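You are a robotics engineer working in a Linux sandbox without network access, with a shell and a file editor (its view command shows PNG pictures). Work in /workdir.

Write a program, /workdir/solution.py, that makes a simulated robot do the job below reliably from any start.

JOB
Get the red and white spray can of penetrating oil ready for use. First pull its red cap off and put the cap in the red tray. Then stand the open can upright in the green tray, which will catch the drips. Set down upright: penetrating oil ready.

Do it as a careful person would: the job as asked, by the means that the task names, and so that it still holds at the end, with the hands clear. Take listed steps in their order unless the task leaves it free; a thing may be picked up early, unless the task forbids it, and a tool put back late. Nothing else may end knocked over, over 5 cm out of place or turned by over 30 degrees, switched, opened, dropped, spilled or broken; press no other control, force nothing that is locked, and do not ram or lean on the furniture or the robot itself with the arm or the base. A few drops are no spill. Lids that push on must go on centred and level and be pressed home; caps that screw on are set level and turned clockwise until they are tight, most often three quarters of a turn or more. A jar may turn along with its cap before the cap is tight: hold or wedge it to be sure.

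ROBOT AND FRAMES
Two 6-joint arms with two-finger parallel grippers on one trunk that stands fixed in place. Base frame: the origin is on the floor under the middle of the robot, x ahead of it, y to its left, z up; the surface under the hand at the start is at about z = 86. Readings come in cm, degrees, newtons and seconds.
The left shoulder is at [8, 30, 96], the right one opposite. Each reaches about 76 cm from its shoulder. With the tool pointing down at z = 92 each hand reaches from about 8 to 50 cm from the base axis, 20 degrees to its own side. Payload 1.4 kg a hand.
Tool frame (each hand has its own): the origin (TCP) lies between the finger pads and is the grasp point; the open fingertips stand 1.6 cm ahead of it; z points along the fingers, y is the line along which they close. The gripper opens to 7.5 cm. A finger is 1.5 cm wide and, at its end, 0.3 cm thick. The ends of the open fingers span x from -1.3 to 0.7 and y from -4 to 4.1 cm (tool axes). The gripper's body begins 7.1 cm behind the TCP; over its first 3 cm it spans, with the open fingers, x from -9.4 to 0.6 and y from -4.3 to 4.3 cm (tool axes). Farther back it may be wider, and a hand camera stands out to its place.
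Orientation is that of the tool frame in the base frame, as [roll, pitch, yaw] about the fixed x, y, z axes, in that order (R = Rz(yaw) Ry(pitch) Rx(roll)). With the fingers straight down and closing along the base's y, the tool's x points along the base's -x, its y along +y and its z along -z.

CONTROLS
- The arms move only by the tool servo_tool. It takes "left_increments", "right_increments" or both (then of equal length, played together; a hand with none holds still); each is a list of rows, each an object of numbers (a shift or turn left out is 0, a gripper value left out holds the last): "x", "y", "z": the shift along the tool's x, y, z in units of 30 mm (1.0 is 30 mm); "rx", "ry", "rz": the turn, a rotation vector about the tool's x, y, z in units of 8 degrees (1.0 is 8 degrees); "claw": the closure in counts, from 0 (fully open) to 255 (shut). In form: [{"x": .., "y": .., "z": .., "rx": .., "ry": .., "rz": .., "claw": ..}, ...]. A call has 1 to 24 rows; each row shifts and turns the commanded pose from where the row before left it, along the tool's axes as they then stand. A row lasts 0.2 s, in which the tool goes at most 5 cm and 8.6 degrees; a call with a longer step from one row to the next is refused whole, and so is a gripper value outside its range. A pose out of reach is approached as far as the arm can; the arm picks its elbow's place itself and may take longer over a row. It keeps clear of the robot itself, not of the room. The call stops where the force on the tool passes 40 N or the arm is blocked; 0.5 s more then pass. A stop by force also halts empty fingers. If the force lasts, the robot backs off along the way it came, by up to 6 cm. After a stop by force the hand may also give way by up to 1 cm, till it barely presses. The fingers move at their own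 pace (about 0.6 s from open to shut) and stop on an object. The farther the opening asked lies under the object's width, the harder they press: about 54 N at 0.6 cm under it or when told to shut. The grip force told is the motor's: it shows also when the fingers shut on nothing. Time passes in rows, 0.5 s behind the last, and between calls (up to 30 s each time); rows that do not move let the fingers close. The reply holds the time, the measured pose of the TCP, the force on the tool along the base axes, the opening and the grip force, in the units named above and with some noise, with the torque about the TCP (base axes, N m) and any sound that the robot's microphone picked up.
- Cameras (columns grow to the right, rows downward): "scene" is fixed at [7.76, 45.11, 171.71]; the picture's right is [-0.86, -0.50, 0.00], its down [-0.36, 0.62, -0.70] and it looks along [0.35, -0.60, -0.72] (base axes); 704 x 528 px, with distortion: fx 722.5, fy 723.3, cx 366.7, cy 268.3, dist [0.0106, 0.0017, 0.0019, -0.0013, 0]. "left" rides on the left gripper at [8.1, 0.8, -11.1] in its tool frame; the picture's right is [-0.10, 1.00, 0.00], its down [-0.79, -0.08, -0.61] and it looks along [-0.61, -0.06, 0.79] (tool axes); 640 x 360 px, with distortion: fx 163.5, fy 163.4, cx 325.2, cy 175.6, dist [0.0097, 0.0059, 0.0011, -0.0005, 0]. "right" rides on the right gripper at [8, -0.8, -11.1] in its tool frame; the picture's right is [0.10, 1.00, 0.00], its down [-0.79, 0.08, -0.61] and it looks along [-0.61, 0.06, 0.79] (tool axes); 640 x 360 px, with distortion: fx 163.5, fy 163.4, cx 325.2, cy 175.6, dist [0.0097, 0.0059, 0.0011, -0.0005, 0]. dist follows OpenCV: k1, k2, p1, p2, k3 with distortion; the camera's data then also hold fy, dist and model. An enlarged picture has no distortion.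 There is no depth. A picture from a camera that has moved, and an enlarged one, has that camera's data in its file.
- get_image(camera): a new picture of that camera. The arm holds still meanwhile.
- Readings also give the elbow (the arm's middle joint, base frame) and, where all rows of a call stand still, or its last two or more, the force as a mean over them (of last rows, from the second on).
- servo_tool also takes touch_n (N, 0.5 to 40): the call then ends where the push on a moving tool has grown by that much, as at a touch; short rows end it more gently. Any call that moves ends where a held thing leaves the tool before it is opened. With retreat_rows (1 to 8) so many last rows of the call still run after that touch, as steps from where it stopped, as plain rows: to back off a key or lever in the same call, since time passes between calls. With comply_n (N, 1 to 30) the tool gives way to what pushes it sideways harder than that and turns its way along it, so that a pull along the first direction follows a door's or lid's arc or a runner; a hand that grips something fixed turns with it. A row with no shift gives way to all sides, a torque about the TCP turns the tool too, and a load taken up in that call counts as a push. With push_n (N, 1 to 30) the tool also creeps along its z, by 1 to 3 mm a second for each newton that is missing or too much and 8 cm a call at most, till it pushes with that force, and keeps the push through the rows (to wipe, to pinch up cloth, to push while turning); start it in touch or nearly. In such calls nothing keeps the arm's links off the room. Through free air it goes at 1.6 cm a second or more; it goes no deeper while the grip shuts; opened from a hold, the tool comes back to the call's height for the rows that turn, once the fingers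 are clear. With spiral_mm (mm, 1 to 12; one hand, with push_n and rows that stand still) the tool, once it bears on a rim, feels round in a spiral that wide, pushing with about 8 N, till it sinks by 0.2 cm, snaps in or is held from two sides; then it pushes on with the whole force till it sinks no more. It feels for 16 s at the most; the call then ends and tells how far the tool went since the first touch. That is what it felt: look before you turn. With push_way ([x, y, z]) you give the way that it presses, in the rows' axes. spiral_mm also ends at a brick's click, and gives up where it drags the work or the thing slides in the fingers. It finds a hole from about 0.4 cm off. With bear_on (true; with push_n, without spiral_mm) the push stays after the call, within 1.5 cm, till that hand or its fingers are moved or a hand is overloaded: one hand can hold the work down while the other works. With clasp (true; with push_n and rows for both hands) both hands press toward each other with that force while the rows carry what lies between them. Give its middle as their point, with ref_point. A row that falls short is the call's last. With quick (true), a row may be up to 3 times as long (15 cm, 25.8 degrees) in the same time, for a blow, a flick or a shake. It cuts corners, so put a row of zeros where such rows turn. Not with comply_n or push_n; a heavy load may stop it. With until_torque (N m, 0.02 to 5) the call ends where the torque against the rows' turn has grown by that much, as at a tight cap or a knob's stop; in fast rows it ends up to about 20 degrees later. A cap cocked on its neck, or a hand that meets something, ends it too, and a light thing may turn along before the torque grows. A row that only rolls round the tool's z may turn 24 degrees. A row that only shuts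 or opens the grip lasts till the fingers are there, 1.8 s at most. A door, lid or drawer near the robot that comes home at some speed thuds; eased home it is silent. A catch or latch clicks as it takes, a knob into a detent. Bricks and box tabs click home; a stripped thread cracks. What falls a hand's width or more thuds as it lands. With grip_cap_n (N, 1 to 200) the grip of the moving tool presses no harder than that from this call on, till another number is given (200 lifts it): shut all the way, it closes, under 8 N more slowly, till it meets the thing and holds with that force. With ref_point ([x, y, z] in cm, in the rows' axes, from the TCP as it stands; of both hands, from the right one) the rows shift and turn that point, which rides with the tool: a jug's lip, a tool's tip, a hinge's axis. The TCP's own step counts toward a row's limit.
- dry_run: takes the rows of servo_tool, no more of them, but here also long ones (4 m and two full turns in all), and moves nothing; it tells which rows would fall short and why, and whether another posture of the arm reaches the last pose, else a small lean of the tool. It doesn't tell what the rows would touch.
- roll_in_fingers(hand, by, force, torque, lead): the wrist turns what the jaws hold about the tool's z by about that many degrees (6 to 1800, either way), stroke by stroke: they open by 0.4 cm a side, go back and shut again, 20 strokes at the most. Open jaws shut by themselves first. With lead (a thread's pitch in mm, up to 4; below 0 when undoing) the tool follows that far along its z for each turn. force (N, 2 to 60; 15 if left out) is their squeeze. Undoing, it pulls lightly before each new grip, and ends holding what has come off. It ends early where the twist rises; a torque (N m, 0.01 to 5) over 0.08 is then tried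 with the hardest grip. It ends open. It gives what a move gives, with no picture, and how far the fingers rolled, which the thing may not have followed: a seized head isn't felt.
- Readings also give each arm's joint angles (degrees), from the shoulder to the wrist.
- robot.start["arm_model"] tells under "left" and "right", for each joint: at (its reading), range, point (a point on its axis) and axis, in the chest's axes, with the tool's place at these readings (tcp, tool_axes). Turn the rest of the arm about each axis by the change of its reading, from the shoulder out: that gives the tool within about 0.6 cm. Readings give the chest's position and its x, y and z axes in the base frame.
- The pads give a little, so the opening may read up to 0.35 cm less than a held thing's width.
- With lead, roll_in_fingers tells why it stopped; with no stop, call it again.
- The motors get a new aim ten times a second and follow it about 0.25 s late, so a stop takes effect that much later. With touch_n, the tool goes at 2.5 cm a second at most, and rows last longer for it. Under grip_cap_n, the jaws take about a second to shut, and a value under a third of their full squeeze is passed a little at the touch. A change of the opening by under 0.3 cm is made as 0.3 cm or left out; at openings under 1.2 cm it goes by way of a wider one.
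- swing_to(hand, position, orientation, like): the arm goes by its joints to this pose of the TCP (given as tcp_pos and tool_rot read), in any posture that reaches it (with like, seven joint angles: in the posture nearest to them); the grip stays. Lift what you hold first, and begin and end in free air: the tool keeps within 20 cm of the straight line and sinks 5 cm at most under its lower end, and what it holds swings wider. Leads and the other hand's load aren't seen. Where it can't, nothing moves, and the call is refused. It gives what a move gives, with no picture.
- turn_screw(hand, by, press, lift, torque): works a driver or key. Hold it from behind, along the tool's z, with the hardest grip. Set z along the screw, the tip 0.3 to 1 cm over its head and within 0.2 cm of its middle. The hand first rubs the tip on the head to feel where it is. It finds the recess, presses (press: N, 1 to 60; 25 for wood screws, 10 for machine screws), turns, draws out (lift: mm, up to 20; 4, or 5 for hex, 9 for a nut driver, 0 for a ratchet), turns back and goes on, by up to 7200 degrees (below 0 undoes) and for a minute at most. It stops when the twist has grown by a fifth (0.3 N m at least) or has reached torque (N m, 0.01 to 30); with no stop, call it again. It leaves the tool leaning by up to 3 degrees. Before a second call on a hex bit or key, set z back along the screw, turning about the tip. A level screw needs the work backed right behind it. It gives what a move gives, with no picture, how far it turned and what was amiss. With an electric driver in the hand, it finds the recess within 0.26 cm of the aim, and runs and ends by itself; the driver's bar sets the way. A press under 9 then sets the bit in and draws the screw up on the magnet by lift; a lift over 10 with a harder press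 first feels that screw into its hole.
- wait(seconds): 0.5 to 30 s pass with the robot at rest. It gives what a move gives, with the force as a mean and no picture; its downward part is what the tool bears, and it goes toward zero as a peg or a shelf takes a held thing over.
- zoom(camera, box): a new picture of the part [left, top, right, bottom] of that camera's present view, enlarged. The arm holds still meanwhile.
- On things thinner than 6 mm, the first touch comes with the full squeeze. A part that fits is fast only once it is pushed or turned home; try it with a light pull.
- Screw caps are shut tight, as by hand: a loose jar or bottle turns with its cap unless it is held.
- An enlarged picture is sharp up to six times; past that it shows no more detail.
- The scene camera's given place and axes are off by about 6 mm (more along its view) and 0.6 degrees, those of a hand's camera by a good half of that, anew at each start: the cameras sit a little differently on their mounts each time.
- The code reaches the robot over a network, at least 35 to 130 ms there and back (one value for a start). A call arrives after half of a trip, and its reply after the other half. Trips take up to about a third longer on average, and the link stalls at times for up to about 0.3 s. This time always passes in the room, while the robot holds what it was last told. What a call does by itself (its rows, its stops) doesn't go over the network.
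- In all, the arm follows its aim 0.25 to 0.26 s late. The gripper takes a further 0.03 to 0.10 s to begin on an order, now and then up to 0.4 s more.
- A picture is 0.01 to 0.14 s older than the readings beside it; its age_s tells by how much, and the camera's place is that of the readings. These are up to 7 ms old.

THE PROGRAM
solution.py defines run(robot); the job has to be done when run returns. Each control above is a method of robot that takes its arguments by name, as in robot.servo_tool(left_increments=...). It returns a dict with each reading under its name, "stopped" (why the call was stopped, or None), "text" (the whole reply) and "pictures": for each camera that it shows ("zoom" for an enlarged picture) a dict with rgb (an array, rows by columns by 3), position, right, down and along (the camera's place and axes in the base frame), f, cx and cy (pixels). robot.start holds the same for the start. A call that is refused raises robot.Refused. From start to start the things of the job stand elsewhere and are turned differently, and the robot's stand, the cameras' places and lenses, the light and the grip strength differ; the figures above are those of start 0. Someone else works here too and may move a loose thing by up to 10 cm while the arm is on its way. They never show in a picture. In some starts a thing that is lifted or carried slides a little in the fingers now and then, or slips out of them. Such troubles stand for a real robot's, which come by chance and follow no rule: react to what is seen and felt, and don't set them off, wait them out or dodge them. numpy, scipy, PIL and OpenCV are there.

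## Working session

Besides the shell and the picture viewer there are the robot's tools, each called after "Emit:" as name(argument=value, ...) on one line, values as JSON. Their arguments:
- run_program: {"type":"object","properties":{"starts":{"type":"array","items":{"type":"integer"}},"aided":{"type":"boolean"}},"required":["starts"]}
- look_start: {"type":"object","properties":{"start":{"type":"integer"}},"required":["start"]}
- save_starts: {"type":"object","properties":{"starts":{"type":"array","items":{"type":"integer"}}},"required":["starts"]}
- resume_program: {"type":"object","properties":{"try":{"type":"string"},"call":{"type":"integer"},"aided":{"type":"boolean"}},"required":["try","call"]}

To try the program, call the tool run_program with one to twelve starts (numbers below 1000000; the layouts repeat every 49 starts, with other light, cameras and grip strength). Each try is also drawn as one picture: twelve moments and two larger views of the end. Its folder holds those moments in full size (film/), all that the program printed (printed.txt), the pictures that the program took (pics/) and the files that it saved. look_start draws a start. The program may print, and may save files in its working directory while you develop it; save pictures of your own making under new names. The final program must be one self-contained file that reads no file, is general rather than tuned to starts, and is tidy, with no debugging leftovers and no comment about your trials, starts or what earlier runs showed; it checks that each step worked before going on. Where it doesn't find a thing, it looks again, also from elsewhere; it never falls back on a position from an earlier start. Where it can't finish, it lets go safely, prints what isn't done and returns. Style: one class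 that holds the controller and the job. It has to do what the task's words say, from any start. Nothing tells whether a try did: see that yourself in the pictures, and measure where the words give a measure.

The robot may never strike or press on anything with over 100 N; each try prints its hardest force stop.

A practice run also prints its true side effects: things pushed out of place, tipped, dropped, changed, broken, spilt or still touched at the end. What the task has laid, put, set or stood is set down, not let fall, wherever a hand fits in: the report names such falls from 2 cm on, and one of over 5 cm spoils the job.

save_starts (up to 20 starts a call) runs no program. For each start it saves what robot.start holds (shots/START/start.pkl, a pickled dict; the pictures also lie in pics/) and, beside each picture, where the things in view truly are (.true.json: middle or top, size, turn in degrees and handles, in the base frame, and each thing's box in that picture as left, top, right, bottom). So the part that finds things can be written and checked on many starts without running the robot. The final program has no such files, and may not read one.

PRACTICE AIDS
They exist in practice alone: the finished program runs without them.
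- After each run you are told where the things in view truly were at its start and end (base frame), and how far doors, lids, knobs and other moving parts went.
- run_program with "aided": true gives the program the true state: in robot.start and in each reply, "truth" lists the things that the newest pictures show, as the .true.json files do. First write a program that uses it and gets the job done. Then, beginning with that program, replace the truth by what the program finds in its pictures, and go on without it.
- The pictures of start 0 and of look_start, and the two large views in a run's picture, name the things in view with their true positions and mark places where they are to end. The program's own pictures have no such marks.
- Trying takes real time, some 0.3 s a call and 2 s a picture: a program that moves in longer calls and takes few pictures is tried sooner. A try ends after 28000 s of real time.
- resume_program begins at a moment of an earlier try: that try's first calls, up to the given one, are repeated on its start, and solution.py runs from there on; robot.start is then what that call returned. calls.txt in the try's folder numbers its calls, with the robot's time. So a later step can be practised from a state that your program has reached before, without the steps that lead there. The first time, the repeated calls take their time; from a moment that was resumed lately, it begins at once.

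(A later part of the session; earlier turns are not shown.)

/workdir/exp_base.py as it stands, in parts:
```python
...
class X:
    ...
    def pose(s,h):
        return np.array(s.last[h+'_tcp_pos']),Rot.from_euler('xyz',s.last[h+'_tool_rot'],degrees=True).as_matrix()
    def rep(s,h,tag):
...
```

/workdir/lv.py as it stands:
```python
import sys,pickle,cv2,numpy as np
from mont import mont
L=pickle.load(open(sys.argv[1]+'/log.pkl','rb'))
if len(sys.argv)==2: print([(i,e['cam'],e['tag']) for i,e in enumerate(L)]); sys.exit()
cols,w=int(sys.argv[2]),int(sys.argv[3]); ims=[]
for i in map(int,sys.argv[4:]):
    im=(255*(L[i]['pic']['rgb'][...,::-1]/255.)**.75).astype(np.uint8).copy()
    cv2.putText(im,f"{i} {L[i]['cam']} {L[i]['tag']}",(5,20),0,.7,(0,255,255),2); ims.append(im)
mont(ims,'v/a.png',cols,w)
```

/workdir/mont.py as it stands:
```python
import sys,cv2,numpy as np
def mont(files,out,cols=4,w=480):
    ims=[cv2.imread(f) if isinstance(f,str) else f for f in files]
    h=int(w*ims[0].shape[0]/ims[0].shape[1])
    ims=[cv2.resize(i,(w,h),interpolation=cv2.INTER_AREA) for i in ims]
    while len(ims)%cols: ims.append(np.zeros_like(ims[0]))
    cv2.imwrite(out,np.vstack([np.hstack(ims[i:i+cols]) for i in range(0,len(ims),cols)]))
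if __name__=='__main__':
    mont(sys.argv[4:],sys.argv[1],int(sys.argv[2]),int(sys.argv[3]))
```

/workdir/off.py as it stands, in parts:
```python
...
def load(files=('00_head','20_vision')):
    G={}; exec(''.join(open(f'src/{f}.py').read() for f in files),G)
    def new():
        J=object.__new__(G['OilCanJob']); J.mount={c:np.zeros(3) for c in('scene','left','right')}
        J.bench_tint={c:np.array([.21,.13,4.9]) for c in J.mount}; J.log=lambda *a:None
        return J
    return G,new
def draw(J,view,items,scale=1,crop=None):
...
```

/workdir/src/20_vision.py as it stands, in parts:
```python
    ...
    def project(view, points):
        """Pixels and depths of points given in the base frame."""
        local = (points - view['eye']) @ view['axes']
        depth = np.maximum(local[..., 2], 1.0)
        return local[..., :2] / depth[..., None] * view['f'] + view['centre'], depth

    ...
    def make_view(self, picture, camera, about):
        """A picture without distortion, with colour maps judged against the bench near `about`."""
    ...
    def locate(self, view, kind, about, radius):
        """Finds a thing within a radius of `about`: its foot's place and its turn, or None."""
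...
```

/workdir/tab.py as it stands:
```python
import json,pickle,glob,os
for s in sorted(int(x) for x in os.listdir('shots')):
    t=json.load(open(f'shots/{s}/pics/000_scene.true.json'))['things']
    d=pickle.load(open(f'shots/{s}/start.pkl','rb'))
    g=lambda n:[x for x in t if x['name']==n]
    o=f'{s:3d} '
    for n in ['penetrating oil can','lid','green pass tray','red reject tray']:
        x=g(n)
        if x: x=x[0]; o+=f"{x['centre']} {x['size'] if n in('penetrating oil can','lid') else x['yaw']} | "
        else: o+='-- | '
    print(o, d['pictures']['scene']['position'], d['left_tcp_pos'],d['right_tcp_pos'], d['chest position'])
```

```bash
cd /workdir && python lv.py runs/005_start10; python lv.py runs/004_start10; python lv.py runs/007_start0; cat runs/005_start10/printed.txt | cut -c1-220; ls runs/005_start10; python tab.py | head -50
```

```text
[(0, 'right', 'pre12'), (1, 'right', 'pre7'), (2, 'right', 'in'), (3, 'scene', 'in'), (4, 'right', 'shut'), (5, 'scene', 'shut'), (6, 'left', 'pre12'), (7, 'left', 'pre7'), (8, 'left', 'in'), (9, 'scene', 'in'), (10, 'left', 'shut'), (11, 'scene', 'shut'), (12, 'scene', 'bear'), (13, 'scene', 'bear'), (14, 'scene', 'pull'), (15, 'scene', 'pull'), (16, 'scene', 'pull'), (17, 'scene', 'pull'), (18, 'scene', 'pull'), (19, 'left', 'pulled'), (20, 'right', 'pulled')]
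[(0, 'scene', 'home'), (1, 'right', 'pre12'), (2, 'right', 'pre7'), (3, 'right', 'in'), (4, 'scene', 'in'), (5, 'right', 'shut'), (6, 'scene', 'shut'), (7, 'left', 'pre12'), (8, 'left', 'pre7'), (9, 'left', 'in'), (10, 'scene', 'in'), (11, 'left', 'shut'), (12, 'scene', 'shut'), (13, 'left', 'pulled'), (14, 'right', 'pulled'), (15, 'scene', 'pulled'), (16, 'left', 'overred'), (17, 'left', 'overred2'), (18, 'scene', 'capdown'), (19, 'left', 'capleft'), (20, 'right', 'lift'), (21, 'right', 'overgreen'), (22, 'scene', 'overgreen'), (23, 'right', 'end'), (24, 'scene', 'end')]
[(0, 'scene', 'home'), (1, 'right', 'survey'), (2, 'right', 'fingers'), (3, 'left', 'survey'), (4, 'left', 'fingers')]
up t1.4 r p[ 39.85 -29.73  97.06] e[-0.02  0.06 -0.49] r[-0.1  0.7 -0.1] F[-1. -1. -2.] gap7.5 g0.0 
home t3.4 r p[ 27.81 -29.84 104.17] e[-0.19  0.16  0.17] r[-0.3  0.1  0.1] F[ 1. -2.  3.] gap7.5 g0.1 
up t4.8 l p[39.79 30.29 97.16] e[-0.09 -0.03 -0.54] r[0.  0.8 0.1] F[-6.  0. -4.] gap7.5 g0.0 
home t6.8 l p[ 28.04  30.04 103.96] e[ 0.04  0.04 -0.04] r[0.  0.5 0.4] F[0. 1. 3.] gap7.5 g0.0 
pre t10.2 r p[ 45.45 -12.36 100.2 ] e[-0.18 -0.27 -0.1 ] r[ 0.3  0.5 -0.2] F[-7.  3. -1.] gap7.5 g0.1 
pre t11.6 r p[45.66 -6.67 95.04] e[ 0.22 -0.07  0.74] r[ 0.1 -0.5 -1.1] F[ 1. -1.  2.] gap7.5 g0.1 
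corr t12.6 r p[45.48 -6.63 94.39] e[ 0.26 -0.11  0.83] r[ 0.4 -0.4 -0.8] F[ 1. -3.  4.] gap7.5 g0.1 
in t14.3 r p[45.18 -0.37 94.43] e[ 0.19 -0.34  0.87] r[ 0.5 -0.3 -0.9] F[-3. -3.  4.] gap7.5 g0.1 
    penetrating oil can [45.4, 1.1, 94.1] 0
    lid [45.4, 1.1, 101.3] 0
shut t16.0 r p[45.21 -0.28 94.46] e[ 0.22 -0.25  0.9 ] r[ 0.5 -0.4 -0.7] F[-1. -2.  5.] gap6.6 g54.5 
    penetrating oil can [45.8, 1.2, 94.1] 0
    lid [45.8, 1.2, 101.3] 0
pre t19.4 l p[ 44.71  13.58 106.12] e[-0.24  0.21  0.02] r[-0.8  0.5  0.1] F[-7.  0. -4.] gap7.5 g0.0 
pre t20.7 l p[ 45.18   7.96 103.75] e[-0.15  0.08  0.65] r[-0.4 -0.6  0.8] F[1. 1. 2.] gap7.5 g0.1 
corr t21.6 l p[ 45.33   7.85 102.96] e[-0.16  0.04  0.51] r[-0.3 -0.5  0.7] F[0. 1. 3.] gap7.5 g0.0 
in t23.4 l p[ 45.64   1.49 101.52] e[-0.3   0.17  0.07] r[ 0.2 -0.1  0.1] F[-1.  1. -0.] gap7.5 g0.2 
    penetrating oil can [45.8, 1.2, 94.1] 0
    lid [45.8, 1.2, 101.3] 0
shut t26.0 l p[ 45.52   1.45 101.51] e[-0.42  0.13  0.06] r[ 0.7  0.1 -0.2] F[-2.  2.  1.] gap6.6 g26.8 
    penetrating oil can [45.8, 1.2, 94.1] 0
    lid [45.9, 1.2, 101.3] 0
before t26.0 r p[45.27 -0.29 94.44] e[ 0.28 -0.26  0.88] r[ 0.6 -0.4 -0.6] F[-2. -2.  3.] gap6.6 g53.9 
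bear t29.4 r p[45.32 -0.27 94.39] e[ 0.33 -0.24  0.83] r[ 0.8 -0.5 -0.5] F[-3. -5. 10.] gap6.6 g54.3 
    t29.4 l p[ 45.59   1.44 101.51] e[-0.35  0.12  0.06] r[ 0.5  0.1 -0.1] F[-1.  2.  1.] gap6.58 g26.6 
    penetrating oil can [45.9, 1.2, 94.1] 0
    lid [45.9, 1.2, 101.3] 0
bear t33.3 r p[45.54 -0.3  94.38] e[ 0.55 -0.27  0.82] r[ 1.3 -1.  -0. ] F[-10.  -7.  18.] gap6.58 g53.5 
    t33.3 l p[ 45.81   1.34 101.61] e[-0.13  0.02  0.16] r[ 0.1 -0.2  0.3] F[-2. -0. -0.] gap6.58 g27.5 
    penetrating oil can [46.1, 1.1, 94.2] 1
    lid [46.1, 1.0, 101.4] 1
pull t34.6 l p[ 45.89   1.34 101.7 ] e[-0.05  0.02 -0.75] r[0.3 0.2 0.2] F[-5.  1. -6.] gap6.58 g27.1 
     t34.6 r p[45.6  -0.29 94.44] e[ 0.61 -0.26  0.88] r[ 1.4 -1.1  0.2] F[-8. -6. 18.] gap6.58 g53.4 
pull t36.0 l p[ 46.11   1.35 102.99] e[ 0.17  0.03 -0.46] r[-0.   0.4  0.6] F[-2. -1. -2.] gap6.55 g26.4 ['heard: pop']
     t36.0 r p[45.68 -0.26 94.46] e[ 0.69 -0.23  0.9 ] r[ 1.5 -1.3  0. ] F[-8. -5. 18.] gap6.58 g52.9 ['heard: pop']
    penetrating oil can [46.3, 1.2, 94.3] 1
    lid [46.3, 1.0, 102.7] 1
pull t37.3 l p[ 45.85   1.39 103.97] e[-0.09  0.07 -0.48] r[0.2 0.5 0.3] F[-3.  0. -3.] gap6.55 g27.0 
     t37.3 r p[45.68 -0.26 94.46] e[ 0.69 -0.23  0.9 ] r[ 1.6 -1.3  0. ] F[-8. -5. 18.] gap6.58 g52.7 
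pull t38.5 l p[ 45.82   1.43 105.48] e[-0.12  0.11  0.03] r[-0.2  0.2  0.7] F[-5.  1. -4.] gap6.55 g26.8 
     t38.5 r p[45.68 -0.26 94.46] e[ 0.69 -0.23  0.9 ] r[ 1.5 -1.3  0. ] F[-8. -6. 18.] gap6.58 g52.7 
    penetrating oil can [46.3, 1.2, 94.3] 1
    lid [46.1, 1.1, 105.2] 1
pull t39.8 l p[ 45.7    1.41 106.72] e[-0.24  0.09  0.27] r[-0.3 -0.   0.9] F[-6.  2. -4.] gap6.55 g27.0 
     t39.8 r p[45.69 -0.26 94.47] e[ 0.7  -0.23  0.91] r[ 1.5 -1.3  0. ] F[-7. -6. 17.] gap6.58 g53.0 
pull t41.0 l p[ 45.72   1.44 107.71] e[-0.22  0.12  0.26] r[-0.3  0.1  0.8] F[-6.  1. -4.] gap6.55 g27.0 
     t41.0 r p[45.69 -0.26 94.47] e[ 0.7  -0.23  0.91] r[ 1.5 -1.3  0. ] F[-8. -5. 17.] gap6.58 g53.4 
    penetrating oil can [46.3, 1.2, 94.3] 1
    lid [46.0, 1.1, 107.5] 1
pull t42.3 l p[ 45.8    1.37 108.58] e[-0.14  0.05  0.13] r[-0.3 -0.   0.9] F[-5.  2. -3.] gap6.55 g27.3 
     t42.3 r p[45.69 -0.26 94.47] e[ 0.7  -0.23  0.91] r[ 1.5 -1.3  0. ] F[-7. -5. 18.] gap6.58 g52.4 
pull t43.5 l p[ 45.72   1.46 109.59] e[-0.22  0.14  0.14] r[-0.3  0.1  0.8] F[-6.  2. -5.] gap6.55 g27.1 
     t43.5 r p[45.69 -0.26 94.47] e[ 0.7  -0.23  0.91] r[ 1.5 -1.3  0. ] F[-8. -5. 17.] gap6.58 g53.5 
    penetrating oil can [46.3, 1.2, 94.3] 1
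    lid [46.0, 1.1, 109.4] 1
pull t44.8 l p[ 45.82   1.43 110.63] e[-0.12  0.11  0.18] r[-0.4  0.1  0.8] F[-6.  2. -4.] gap6.55 g27.3 
     t44.8 r p[45.69 -0.26 94.47] e[ 0.7  -0.23  0.91] r[ 1.6 -1.3  0.1] F[-7. -4. 18.] gap6.58 g52.9 
pull t46.0 l p[ 45.89   1.38 111.55] e[-0.05  0.06  0.1 ] r[-0.3 -0.   0.9] F[-6.  1. -4.] gap6.55 g27.0 
     t46.0 r p[45.69 -0.26 94.47] e[ 0.7  -0.23  0.91] r[ 1.5 -1.3  0.1] F[-7. -5. 17.] gap6.58 g53.4 
    penetrating oil can [46.3, 1.2, 94.3] 1
    lid [46.1, 1.0, 111.3] 1
calls.txt
film
film.png
log.pkl
pics
printed.txt
rec.pkl
solution.py
  0 [48.4, -11.3, 94.1] [6.6, 6.6, 16.2] | [48.4, -11.3, 101.3] [6.6, 6.6, 4.6] | [49.9, -26.7, 87.5] 72.0 | [46.0, 9.6, 87.5] 173.0 |  [  7.76  45.11 171.71] [39.7, 30.06, 88.58] [39.92, -29.97, 88.48] [-0.01, 0.01, 96.01]
  1 [52.0, 0.2, 94.1] [6.6, 6.6, 16.2] | -- | [39.3, -12.1, 87.5] 176.0 | [54.0, 33.4, 87.5] -128.0 |  [ 17.32  50.94 176.97] [39.73, 30.12, 88.58] [39.57, -29.98, 88.53] [-0.01, -0.01, 96.0]
  2 [63.5, -1.2, 94.1] [6.6, 6.6, 16.2] | [63.5, -1.2, 101.3] [6.6, 6.6, 4.6] | [50.0, -14.0, 87.5] -33.0 | [46.9, 31.5, 87.5] 67.0 |  [ 47.3   78.19 147.09] [30.68, 30.03, 88.61] [39.8, -30.16, 88.57] [0.01, 0.02, 96.02]
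  3 [49.8, 3.2, 94.1] [6.6, 6.6, 16.2] | [49.8, 3.2, 101.3] [6.6, 6.6, 4.6] | [53.3, -14.9, 87.5] 144.0 | [57.2, 19.7, 87.5] -76.0 |  [ 90.52 -74.71 180.3 ] [39.77, 29.94, 88.5] [39.4, -29.73, 88.4] [-0.01, 0.01, 96.01]
  4 [43.1, 2.8, 94.1] [6.6, 6.6, 16.2] | [43.1, 2.8, 101.3] [6.6, 6.6, 4.6] | [45.9, -21.7, 87.5] 171.0 | [53.7, 26.6, 87.5] 162.0 |  [ 67.12 -53.48 162.18] [39.67, 29.89, 88.5] [30.65, -30.15, 88.42] [0.01, 0.01, 96.02]
  5 [44.7, 3.0, 94.1] [6.6, 6.6, 16.2] | [44.7, 3.0, 101.3] [6.6, 6.6, 4.6] | [40.7, -19.4, 87.5] 32.0 | [57.9, 21.2, 87.5] 100.0 |  [ 37.95  62.94 157.33] [39.66, 29.79, 88.52] [30.62, -30.05, 88.43] [0.01, -0.0, 96.0]
  6 [56.4, 10.3, 94.1] [6.6, 6.6, 16.2] | [56.4, 10.3, 101.3] [6.6, 6.6, 4.6] | [50.0, -5.0, 87.5] 21.0 | [43.4, 26.7, 87.5] 28.0 |  [ 64.11 -63.6  150.42] [39.73, 29.97, 88.74] [39.63, -30.06, 88.51] [-0.01, 0.0, 96.01]
  7 [59.7, -12.2, 94.1] [6.6, 6.6, 16.2] | [59.7, -12.2, 101.3] [6.6, 6.6, 4.6] | [51.3, -28.1, 87.5] 135.0 | [50.7, 12.8, 87.5] -106.0 |  [122.84  58.57 174.82] [39.6, 29.96, 88.6] [39.86, -30.32, 88.55] [-0.0, -0.01, 95.99]
  8 [43.3, -3.0, 94.1] [6.6, 6.6, 16.2] | [43.3, -3.0, 101.3] [6.6, 6.6, 4.6] | [44.6, -21.5, 87.5] -30.0 | [44.7, 10.2, 87.5] 81.0 |  [ 72.87 -41.27 167.95] [39.89, 30.11, 88.64] [30.68, -30.25, 88.47] [0.02, 0.0, 95.99]
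  9 [53.3, 5.0, 94.1] [6.6, 6.6, 16.2] | [53.3, 5.0, 101.3] [6.6, 6.6, 4.6] | [59.7, -27.0, 87.5] 86.0 | [51.2, 29.3, 87.5] 63.0 |  [121.91  62.12 183.15] [40.0, 29.82, 88.7] [39.73, -30.06, 88.51] [-0.0, -0.01, 95.99]
 10 [45.2, 0.3, 94.1] [6.6, 6.6, 16.2] | [45.2, 0.3, 101.3] [6.6, 6.6, 4.6] | [55.7, -23.3, 87.5] -114.0 | [45.2, 20.1, 87.5] -154.0 |  [110.58 -15.06 155.99] [39.88, 30.32, 88.7] [39.87, -29.79, 88.55] [-0.02, 0.02, 96.0]
 11 [51.8, -2.0, 94.1] [6.6, 6.6, 16.2] | [51.8, -2.0, 101.3] [6.6, 6.6, 4.6] | [45.7, -23.1, 87.5] 0.0 | [56.5, 21.7, 87.5] -21.0 |  [104.66  30.22 148.82] [39.66, 29.95, 88.56] [30.31, -30.04, 88.39] [-0.0, 0.02, 96.02]
 12 [48.9, 8.7, 94.1] [6.6, 6.6, 16.2] | [48.9, 8.7, 101.3] [6.6, 6.6, 4.6] | [45.9, -3.8, 87.5] 103.0 | [54.2, 26.9, 87.5] -24.0 |  [ 74.15 -44.5  166.77] [39.92, 29.97, 88.54] [39.78, -29.88, 88.48] [0.01, 0.01, 96.0]
 13 [52.7, 12.0, 94.1] [6.6, 6.6, 16.2] | [52.7, 12.0, 101.3] [6.6, 6.6, 4.6] | [58.8, -11.9, 87.5] 86.0 | [55.7, 29.7, 87.5] 177.0 |  [ 79.03 -32.89 173.96] [39.78, 30.06, 88.7] [39.83, -29.76, 88.56] [0.0, 0.0, 96.0]
 14 [55.9, -7.1, 94.1] [6.6, 6.6, 16.2] | [55.9, -7.1, 101.3] [6.6, 6.6, 4.6] | [40.8, -20.9, 87.5] -59.0 | [51.6, 22.1, 87.5] -87.0 |  [ 89.54  44.73 148.87] [39.39, 29.75, 89.07] [30.69, -29.76, 88.47] [-0.01, 0.01, 96.0]
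 15 [58.5, 7.7, 94.1] [6.6, 6.6, 16.2] | [58.5, 7.7, 101.3] [6.6, 6.6, 4.6] | [58.2, -25.9, 87.5] -114.0 | [57.5, 20.4, 87.5] -24.0 |  [ 67.57  64.45 157.53] [39.78, 30.05, 88.71] [39.75, -30.08, 88.57] [0.01, -0.01, 96.01]
 16 [52.3, -10.9, 94.1] [6.6, 6.6, 16.2] | [52.3, -10.9, 101.3] [6.6, 6.6, 4.6] | [47.7, -29.1, 87.5] 7.0 | [37.9, 13.4, 87.5] 109.0 |  [ 95.45 -21.9  165.91] [39.74, 30.04, 88.57] [30.8, -29.85, 88.46] [0.01, 0.0, 95.99]
 17 [42.2, 2.7, 94.1] [6.6, 6.6, 16.2] | [42.2, 2.7, 101.3] [6.6, 6.6, 4.6] | [50.3, -23.3, 87.5] -107.0 | [53.7, 22.4, 87.5] -162.0 |  [ 92.21  51.83 146.77] [39.63, 29.98, 88.73] [39.84, -29.92, 88.6] [0.0, -0.01, 95.99]
 18 [57.5, -5.0, 94.1] [6.6, 6.6, 16.2] | [57.5, -5.0, 101.3] [6.6, 6.6, 4.6] | [47.0, -24.8, 87.5] 66.0 | [59.5, 18.7, 87.5] 149.0 |  [ 42.5  -51.82 171.57] [39.66, 30.32, 88.51] [30.62, -30.22, 88.44] [0.02, 0.01, 95.99]
 19 [53.5, -8.1, 94.1] [6.6, 6.6, 16.2] | [53.5, -8.1, 101.3] [6.6, 6.6, 4.6] | [67.0, -17.5, 87.5] 178.0 | [52.4, 30.8, 87.5] -25.0 |  [ 46.68 -61.81 159.97] [39.64, 30.1, 88.51] [39.67, -29.73, 88.43] [-0.01, -0.01, 96.01]
 20 [57.2, -5.5, 94.1] [6.6, 6.6, 16.2] | [57.2, -5.5, 101.3] [6.6, 6.6, 4.6] | [60.9, -18.4, 87.5] -8.0 | [55.1, 12.9, 87.5] -136.0 |  [111.6    8.55 156.05] [39.7, 29.79, 88.6] [39.92, -30.3, 88.59] [-0.0, -0.0, 96.01]
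 21 [60.8, -5.2, 94.1] [6.6, 6.6, 16.2] | [60.8, -5.2, 101.3] [6.6, 6.6, 4.6] | [44.6, -6.8, 87.5] -3.0 | [66.4, 20.6, 87.5] 171.0 |  [ 59.67 -49.4  169.45] [39.3, 30.04, 89.08] [39.77, -29.97, 88.55] [0.02, 0.01, 96.0]
 22 [64.6, 8.6, 94.1] [6.6, 6.6, 16.2] | [64.6, 8.6, 101.3] [6.6, 6.6, 4.6] | [60.0, -15.5, 87.5] 72.0 | [72.6, 21.7, 87.5] 47.0 |  [ 35.08  55.2  165.63] [39.77, 30.01, 88.53] [39.79, -29.95, 88.43] [-0.01, 0.01, 96.0]
 23 [47.7, -3.9, 94.1] [6.6, 6.6, 16.2] | [47.7, -3.9, 101.3] [6.6, 6.6, 4.6] | [41.4, -17.3, 87.5] -106.0 | [50.1, 14.7, 87.5] 161.0 |  [ 59.51  68.29 196.25] [39.76, 30.18, 89.67] [39.85, -29.93, 88.55] [0.0, -0.02, 95.98]
 24 [48.8, -0.7, 94.1] [6.6, 6.6, 16.2] | [48.8, -0.7, 101.3] [6.6, 6.6, 4.6] | [53.6, -26.7, 87.5] -175.0 | [48.5, 17.7, 87.5] -78.0 |  [ 97.32  39.   158.14] [39.65, 30.34, 88.72] [39.79, -29.69, 88.53] [-0.01, 0.01, 96.0]
 25 [52.4, -6.4, 94.1] [6.6, 6.6, 16.2] | [52.4, -6.4, 101.3] [6.6, 6.6, 4.6] | [55.2, -25.8, 87.5] 104.0 | [54.3, 26.0, 87.5] -3.0 |  [113.32 -29.46 147.99] [39.96, 29.96, 88.63] [39.73, -30.07, 88.53] [-0.01, -0.0, 96.0]
 26 [43.2, -9.6, 94.1] [6.6, 6.6, 16.2] | [43.2, -9.6, 101.3] [6.6, 6.6, 4.6] | [42.9, -29.2, 87.5] -81.0 | [44.8, 4.9, 87.5] -41.0 |  [105.77   5.61 153.55] [39.72, 29.96, 88.6] [30.66, -30.21, 88.44] [0.0, -0.0, 95.99]
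 27 [47.7, 2.5, 94.1] [6.6, 6.6, 16.2] | [47.7, 2.5, 101.3] [6.6, 6.6, 4.6] | [43.3, -16.6, 87.5] -92.0 | [51.7, 15.1, 87.5] -10.0 |  [ 74.53 -42.22 163.65] [39.81, 29.77, 88.57] [39.43, -30.07, 88.49] [0.01, 0.01, 95.99]
 28 [58.7, 1.1, 94.1] [6.6, 6.6, 16.2] | [58.7, 1.1, 101.3] [6.6, 6.6, 4.6] | [49.5, -22.0, 87.5] 45.0 | [46.1, 21.9, 87.5] -57.0 |  [ 77.88  54.77 157.84] [30.7, 30.02, 88.62] [39.81, -29.71, 88.5] [-0.0, -0.02, 95.98]
 29 [53.5, 12.5, 94.1] [6.6, 6.6, 16.2] | [53.5, 12.5, 101.3] [6.6, 6.6, 4.6] | [53.4, 1.3, 87.5] -100.0 | [40.9, 24.2, 87.5] 20.0 |  [ 26.66 -53.42 166.4 ] [39.66, 30.07, 88.9] [39.88, -29.93, 88.58] [0.0, -0.0, 96.0]
 30 [53.0, -8.5, 94.1] [6.6, 6.6, 16.2] | [53.0, -8.5, 101.3] [6.6, 6.6, 4.6] | [50.2, -24.6, 87.5] -109.0 | [54.7, 15.8, 87.5] -128.0 |  [ 67.91  56.41 162.37] [39.88, 29.94, 88.59] [39.85, -30.27, 88.46] [-0.01, 0.0, 95.97]
 31 [52.9, 10.2, 94.1] [6.6, 6.6, 16.2] | [52.9, 10.2, 101.3] [6.6, 6.6, 4.6] | [48.3, -16.1, 87.5] -156.0 | [55.7, 25.6, 87.5] -129.0 |  [ 88.75 -42.33 159.6 ] [39.35, 30.07, 89.18] [39.71, -30.07, 88.48] [0.01, -0.0, 95.98]
 32 [43.8, 1.5, 94.1] [6.6, 6.6, 16.2] | [43.8, 1.5, 101.3] [6.6, 6.6, 4.6] | [52.8, -12.2, 87.5] -98.0 | [56.4, 35.3, 87.5] 152.0 |  [110.48  63.32 188.58] [39.95, 29.71, 88.68] [39.92, -30.0, 88.54] [-0.02, -0.01, 95.99]
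 33 [47.6, 4.6, 94.1] [6.6, 6.6, 16.2] | [47.6, 4.6, 101.3] [6.6, 6.6, 4.6] | [40.2, -31.4, 87.5] -92.0 | [50.1, 22.3, 87.5] -59.0 |  [133.33  -0.2  176.13] [39.76, 29.86, 88.53] [30.7, -30.06, 88.43] [0.0, 0.01, 96.0]
 34 [47.7, 2.1, 94.1] [6.6, 6.6, 16.2] | [47.7, 2.1, 101.3] [6.6, 6.6, 4.6] | [55.4, -12.1, 87.5] 76.0 | [39.1, 16.1, 87.5] 82.0 |  [  3.71  31.61 172.73] [39.4, 29.86, 88.9] [39.87, -29.71, 88.55] [0.01, 0.01, 96.0]
 35 [42.0, -2.4, 94.1] [6.6, 6.6, 16.2] | -- | [46.8, -22.1, 87.5] 10.0 | [35.4, 20.8, 87.5] -94.0 |  [ 81.4   14.67 173.33] [49.8, 30.29, 88.43] [30.33, -29.96, 88.46] [-0.01, 0.02, 96.01]
 36 [48.1, -2.8, 94.1] [6.6, 6.6, 16.2] | [48.1, -2.8, 101.3] [6.6, 6.6, 4.6] | [62.1, -21.1, 87.5] -11.0 | [72.1, 22.4, 87.5] -43.0 |  [ 15.07 -33.99 173.17] [39.33, 30.05, 89.06] [39.77, -30.07, 88.46] [-0.0, -0.0, 95.99]
 37 [49.4, 3.5, 94.1] [6.6, 6.6, 16.2] | [49.4, 3.5, 101.3] [6.6, 6.6, 4.6] | [38.6, -11.4, 87.5] 119.0 | [36.9, 5.8, 87.5] 159.0 |  [ 89.98  -7.64 162.23] [39.76, 29.99, 88.47] [39.78, -29.72, 88.51] [-0.01, 0.0, 96.0]
 38 [53.6, 4.8, 94.1] [6.6, 6.6, 16.2] | [53.6, 4.8, 101.3] [6.6, 6.6, 4.6] | [44.6, -16.6, 87.5] -87.0 | [58.6, 22.7, 87.5] -33.0 |  [ 84.97  21.34 172.94] [39.84, 30.05, 88.55] [39.79, -29.89, 88.52] [-0.0, -0.01, 95.99]
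 39 [47.0, 1.1, 94.1] [6.6, 6.6, 16.2] | [47.0, 1.1, 101.3] [6.6, 6.6, 4.6] | [55.8, -20.8, 87.5] 91.0 | [46.6, 20.9, 87.5] -14.0 |  [ 99.55  22.62 161.05] [30.6, 30.06, 88.59] [39.77, -30.13, 88.53] [-0.01, -0.0, 95.99]
```

View /workdir/start0/pics/000_scene.png

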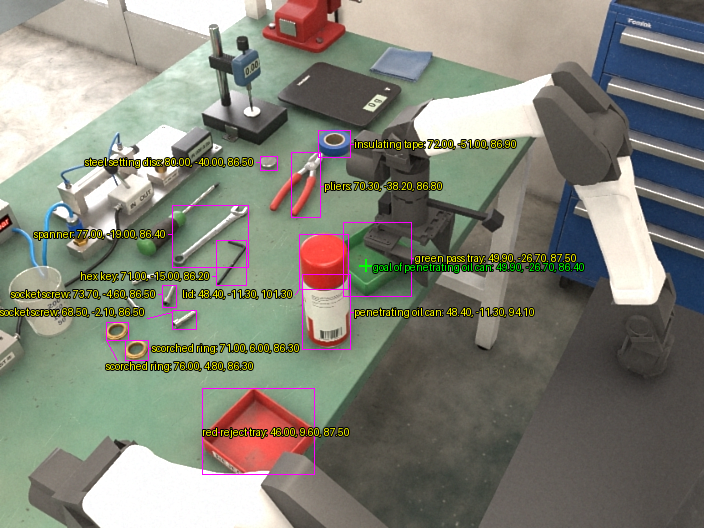

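```bash
cd /workdir && python lv.py runs/005_start10 3 640 0 1 2 4 6 7 8 10 19 20
```

```text
(no output)
```

View /workdir/v/a.png

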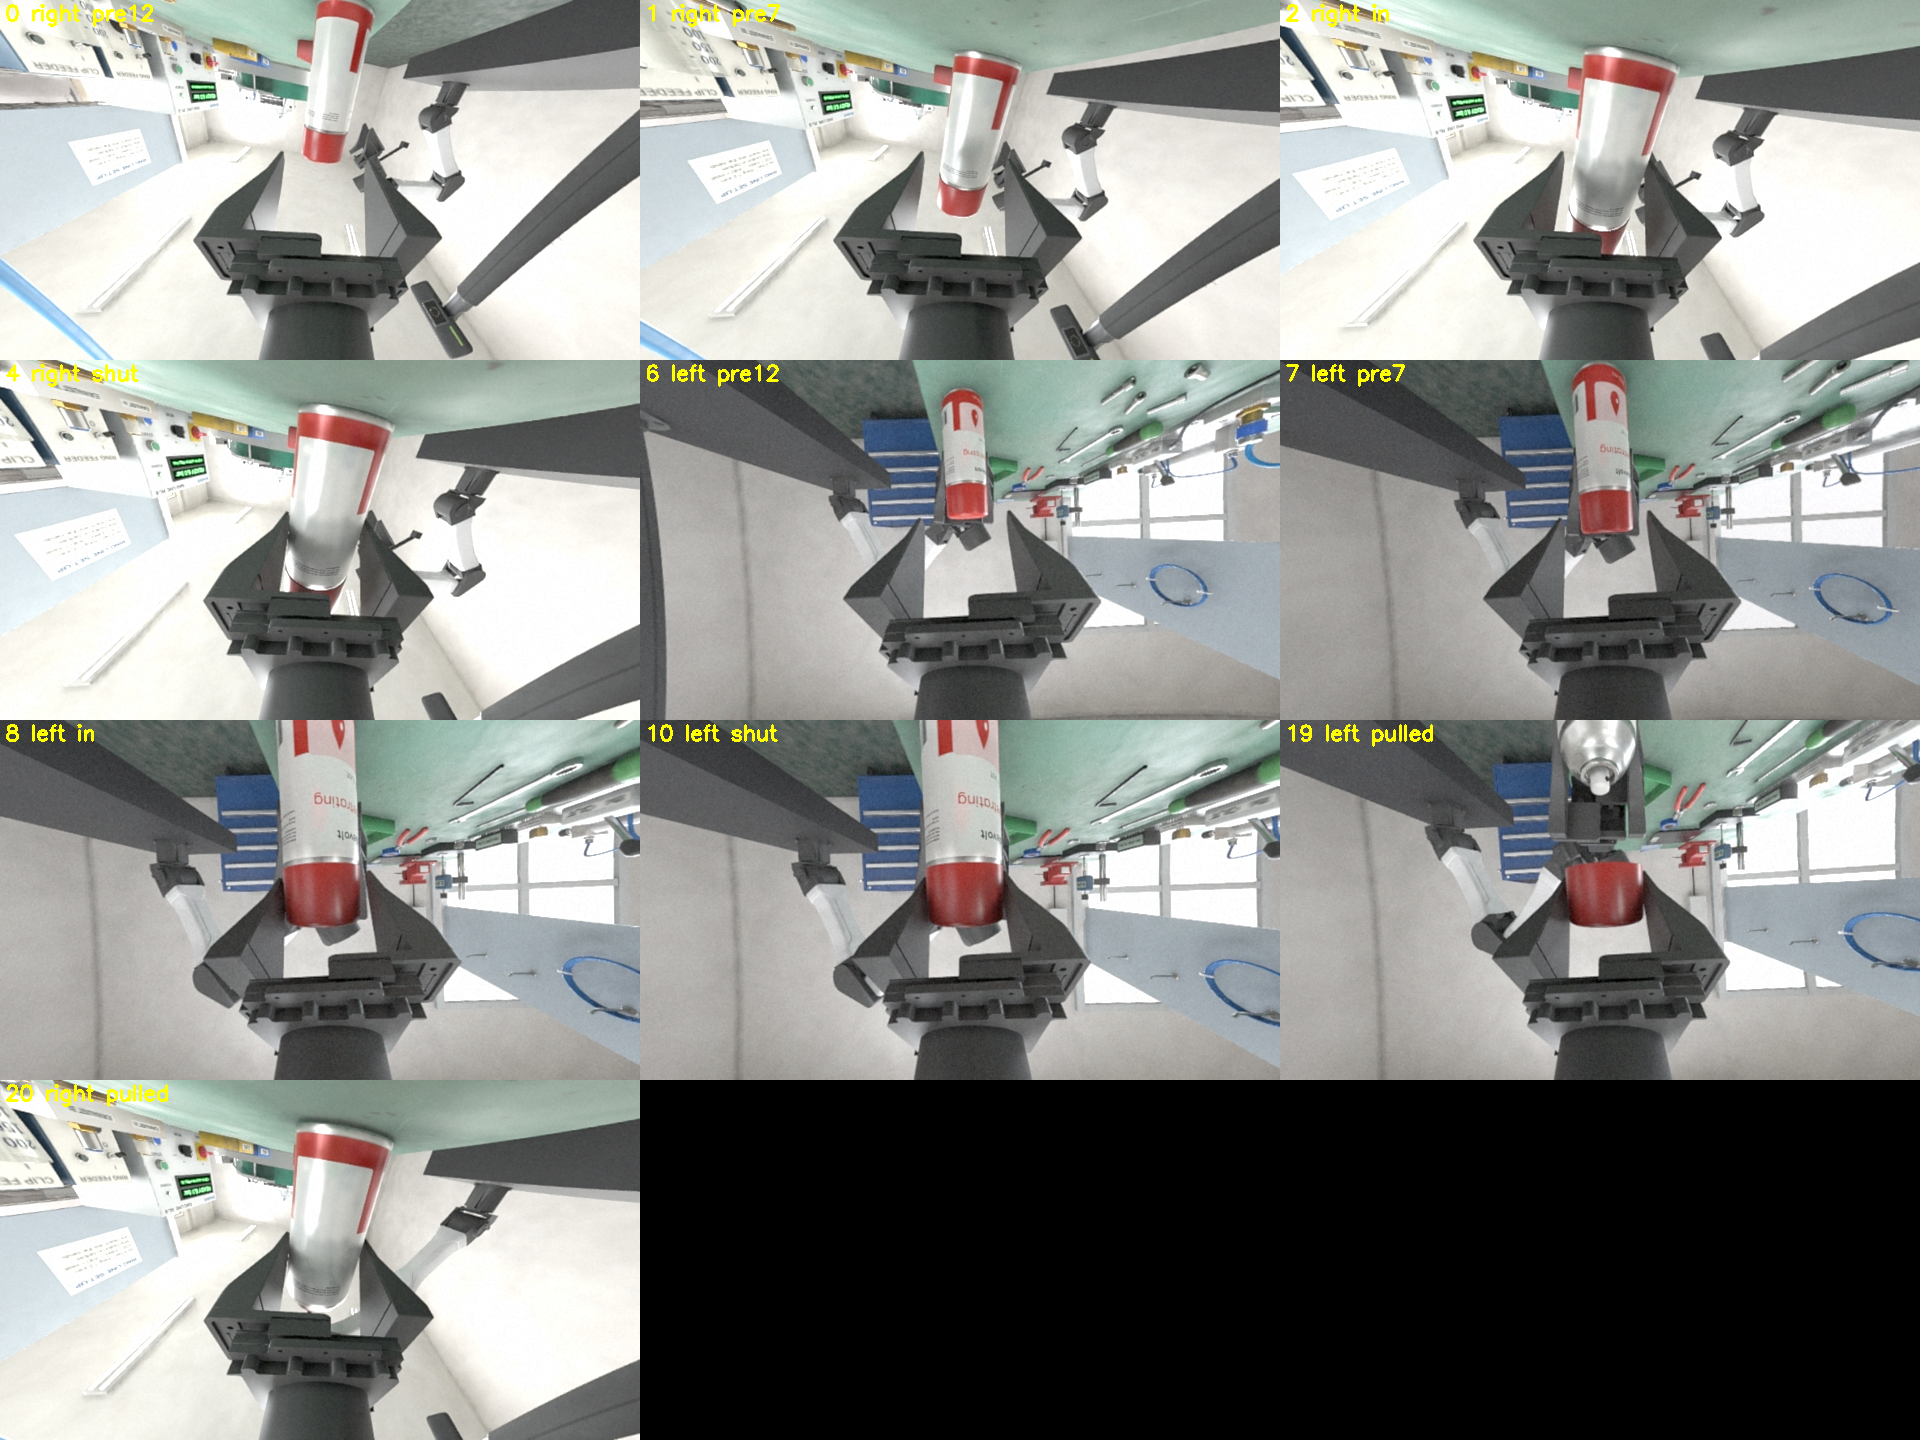

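```bash
cd /workdir && cat > t_hand.py <<'E'
from off import *
import sys
from mont import mont
G,new=load(); J=new(); J.log=print
run=sys.argv[1]; L=pickle.load(open(run+'/log.pkl','rb')); ims=[]
for i in map(int,sys.argv[2:]):
    e=L[i]; T={t['name']:t for t in e['truth']}
    c=np.array(T['penetrating oil can']['centre'])-[0,0,8.1]
    v=J.make_view(e['pic'],e['cam'],c)
    f=J.locate(v,'can',c+[1,-1,0],5)
    print(i,e['cam'],e['tag'],'true',c,'err',None if f is None else f['place']-c, e['pic'].get('age_s'))
    ims.append(draw(J,v,[('can',f)],3,(480,640)))
mont(ims,'v/a.png',4,480)
E
python t_hand.py runs/005_start10 0 1 2 4 6 7 8 10; python -c "
import pickle
L=pickle.load(open('runs/005_start10/log.pkl','rb'))
print({k:v for k,v in L[0]['pic'].items() if k!='rgb'}); print(L[0]['truth'][:3])"
```

```text
can in right: score 0.86 seen 0.57 at [44.09  0.4  86.42] up [2.9 0.3]
0 right pre12 true [45.2  0.3 86. ] err [-1.11  0.1   0.42] 0.044
can in right: score 0.79 seen 0.57 at [44.36  0.15 86.49] up [3.2 0.8]
1 right pre7 true [45.2  0.3 86. ] err [-0.84 -0.15  0.49] 0.031
can in right: score 0.49 seen 0.29 at [44.31  1.5  86.5 ] up [ 2.9 -0.1]
2 right in true [45.4  1.1 86. ] err [-1.09  0.4   0.5 ] 0.024
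can in right: score 0.43 seen 0.25 at [44.88  2.86 86.29] up [1.8 0. ]
4 right shut true [45.8  1.2 86. ] err [-0.92  1.66  0.29] 0.047
can in left: score 0.96 seen 0.84 at [46.15  0.68 86.61] up [-2.2  1. ]
6 left pre12 true [45.8  1.2 86. ] err [ 0.35 -0.52  0.61] 0.03
can in left: score 0.98 seen 0.84 at [46.04  0.52 86.64] up [-2.1  0.9]
7 left pre7 true [45.8  1.2 86. ] err [ 0.24 -0.68  0.64] 0.03
can in left: score 0.83 seen 0.67 at [45.9   0.12 86.67] up [-2.2  1.5]
8 left in true [45.8  1.2 86. ] err [ 0.1  -1.08  0.67] 0.03
can in left: score 0.84 seen 0.64 at [45.99  0.2  86.65] up [-2.   1.3]
10 left shut true [45.8  1.2 86. ] err [ 0.19 -1.    0.65] 0.02
{'position': array([ 46.61, -24.65,  94.1 ]), 'right': array([-0.9939, -0.0444, -0.1008]), 'down': array([-0.0676, -0.4771,  0.8762]), 'along': array([-0.0869,  0.8777,  0.4712]), 'f': 163.5, 'cx': 325.2, 'cy': 175.6, 'fy': 163.4, 'dist': array([ 0.0097,  0.0059,  0.0011, -0.0005,  0.    ]), 'model': 'radial', 'age_s': 0.044}
[{'name': 'penetrating oil can', 'centre': [45.2, 0.3, 94.1], 'size': [6.6, 6.6, 16.2], 'yaw': 146.0, 'tilt': 0, 'foot_top_z': [86.0, 102.1]}, {'name': 'reject tray', 'top': [45.2, 20.1, 86.4], 'size': [10.4, 9.4], 'yaw': -154.0}, {'name': 'good tray', 'top': [55.7, -23.3, 86.4], 'size': [10.4, 9.4], 'yaw': -114.0}]
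```

View /workdir/v/a.png

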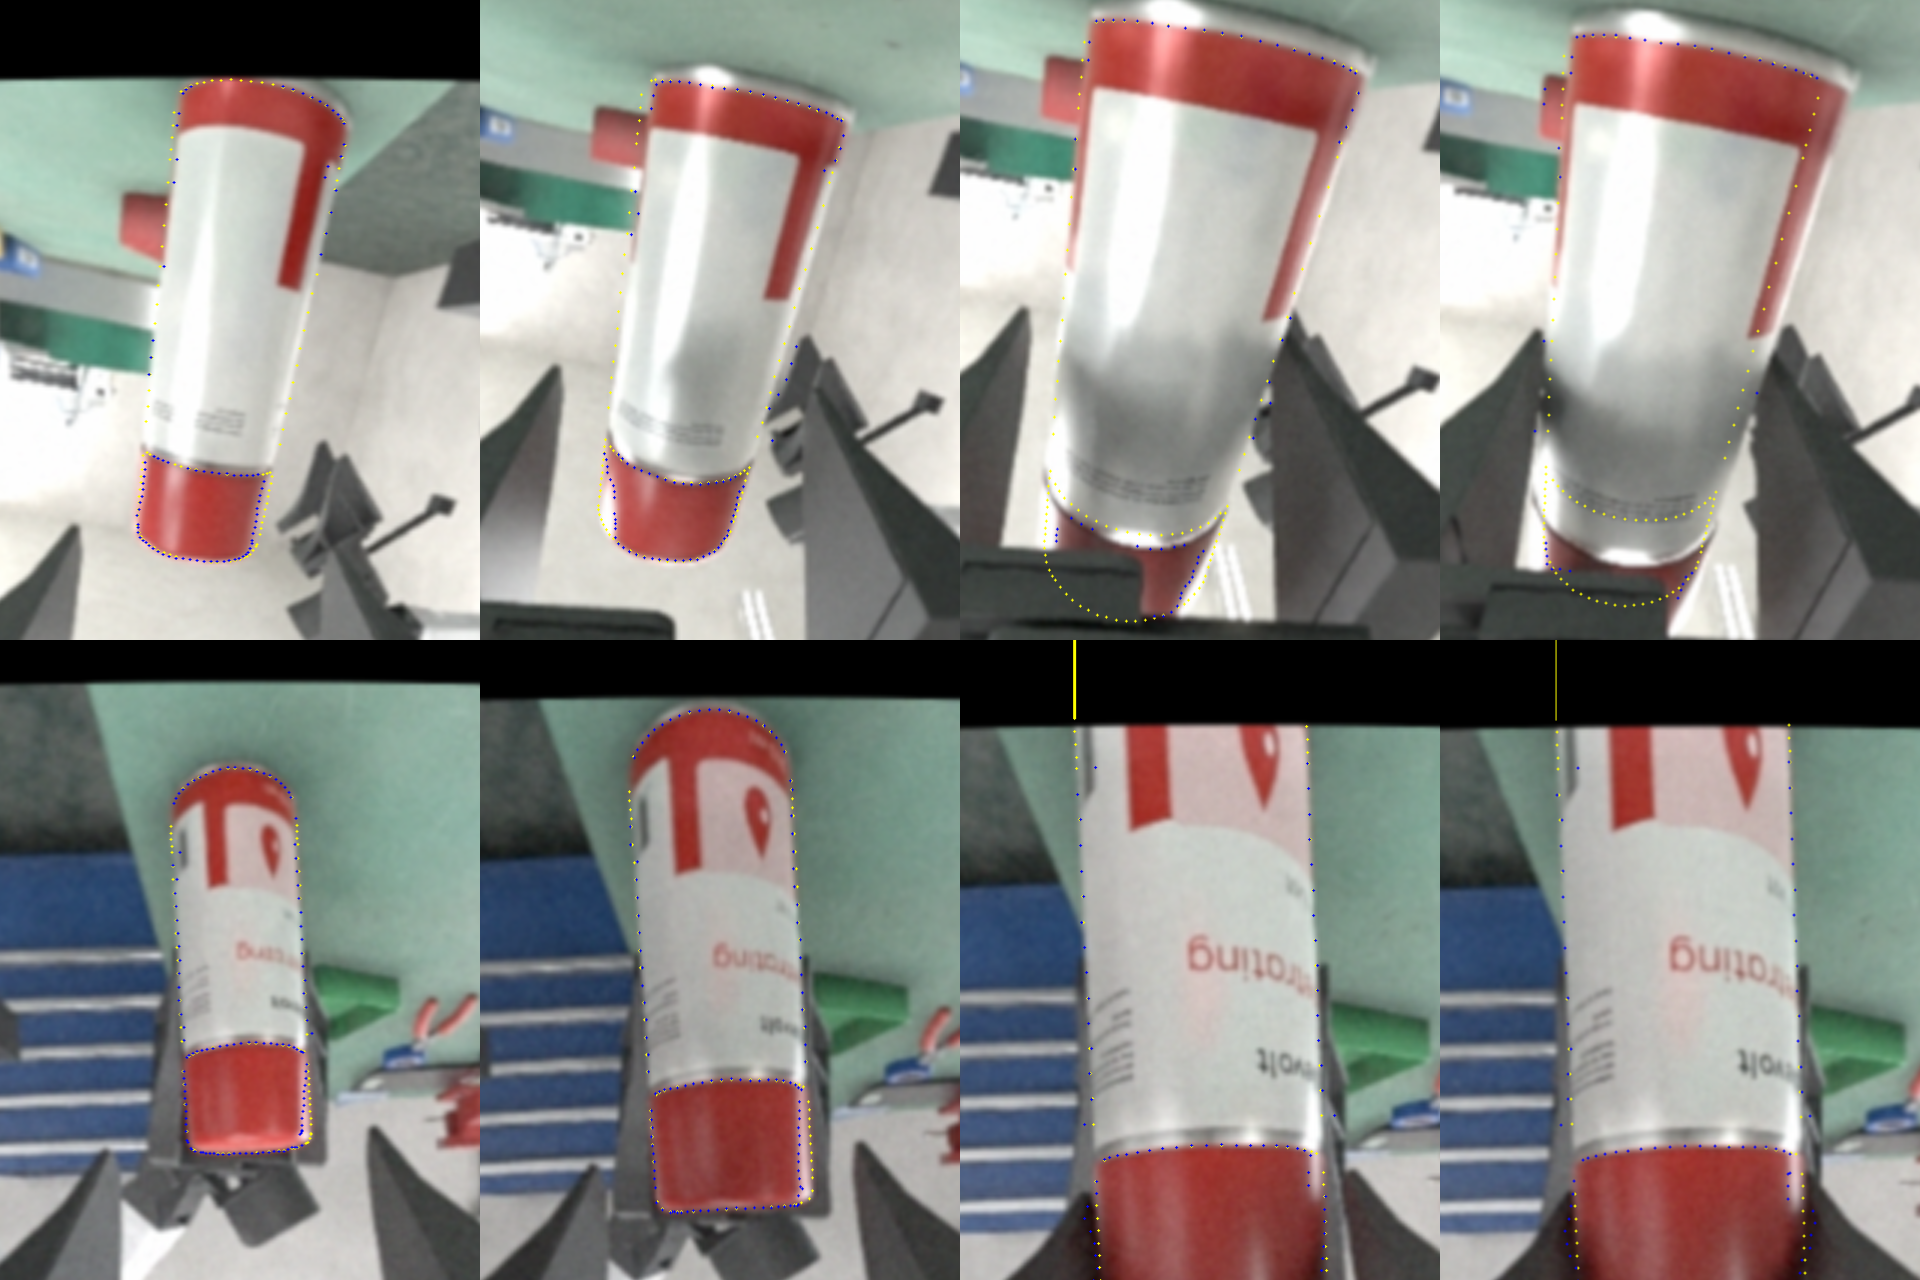

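```bash
cd /workdir && cat > t_f0.py <<'E'
from off import *
from mont import mont
G,new=load(); J=new(); ims=[]
for s in (0,1,5,18,22,30,33,34):
    L=pickle.load(open(f'runs/007_start{s}/log.pkl','rb'))
    for i in (2,4):
        e=L[i]; h=e['cam']; r=e['read']; p=np.array(r[h+'_tcp_pos']); R=Rot.from_euler('xyz',r[h+'_tool_rot'],degrees=True).as_matrix()
        v=J.make_view(e['pic'],h,np.array([50,0,86.]))
        im=(255*(e['pic']['rgb'][...,::-1]/255.)**.7).astype('u1').copy()
        for sg in(1,-1):
            for x,c in((.5,(0,0,255)),(-.4,(255,0,0))):
                u=J.project(v,p+R@[x,3.9*sg,1.55])[0]; cv2.circle(im,tuple(u.round().astype(int)),2,c,-1)
        cv2.putText(im,f'{s} {h}',(140,30),0,.7,(0,255,255),2)
        ims.append(im[:260,120:520])
mont(ims,'v/a.png',4,400)
E
python t_f0.py
```

```text
(no output)
```

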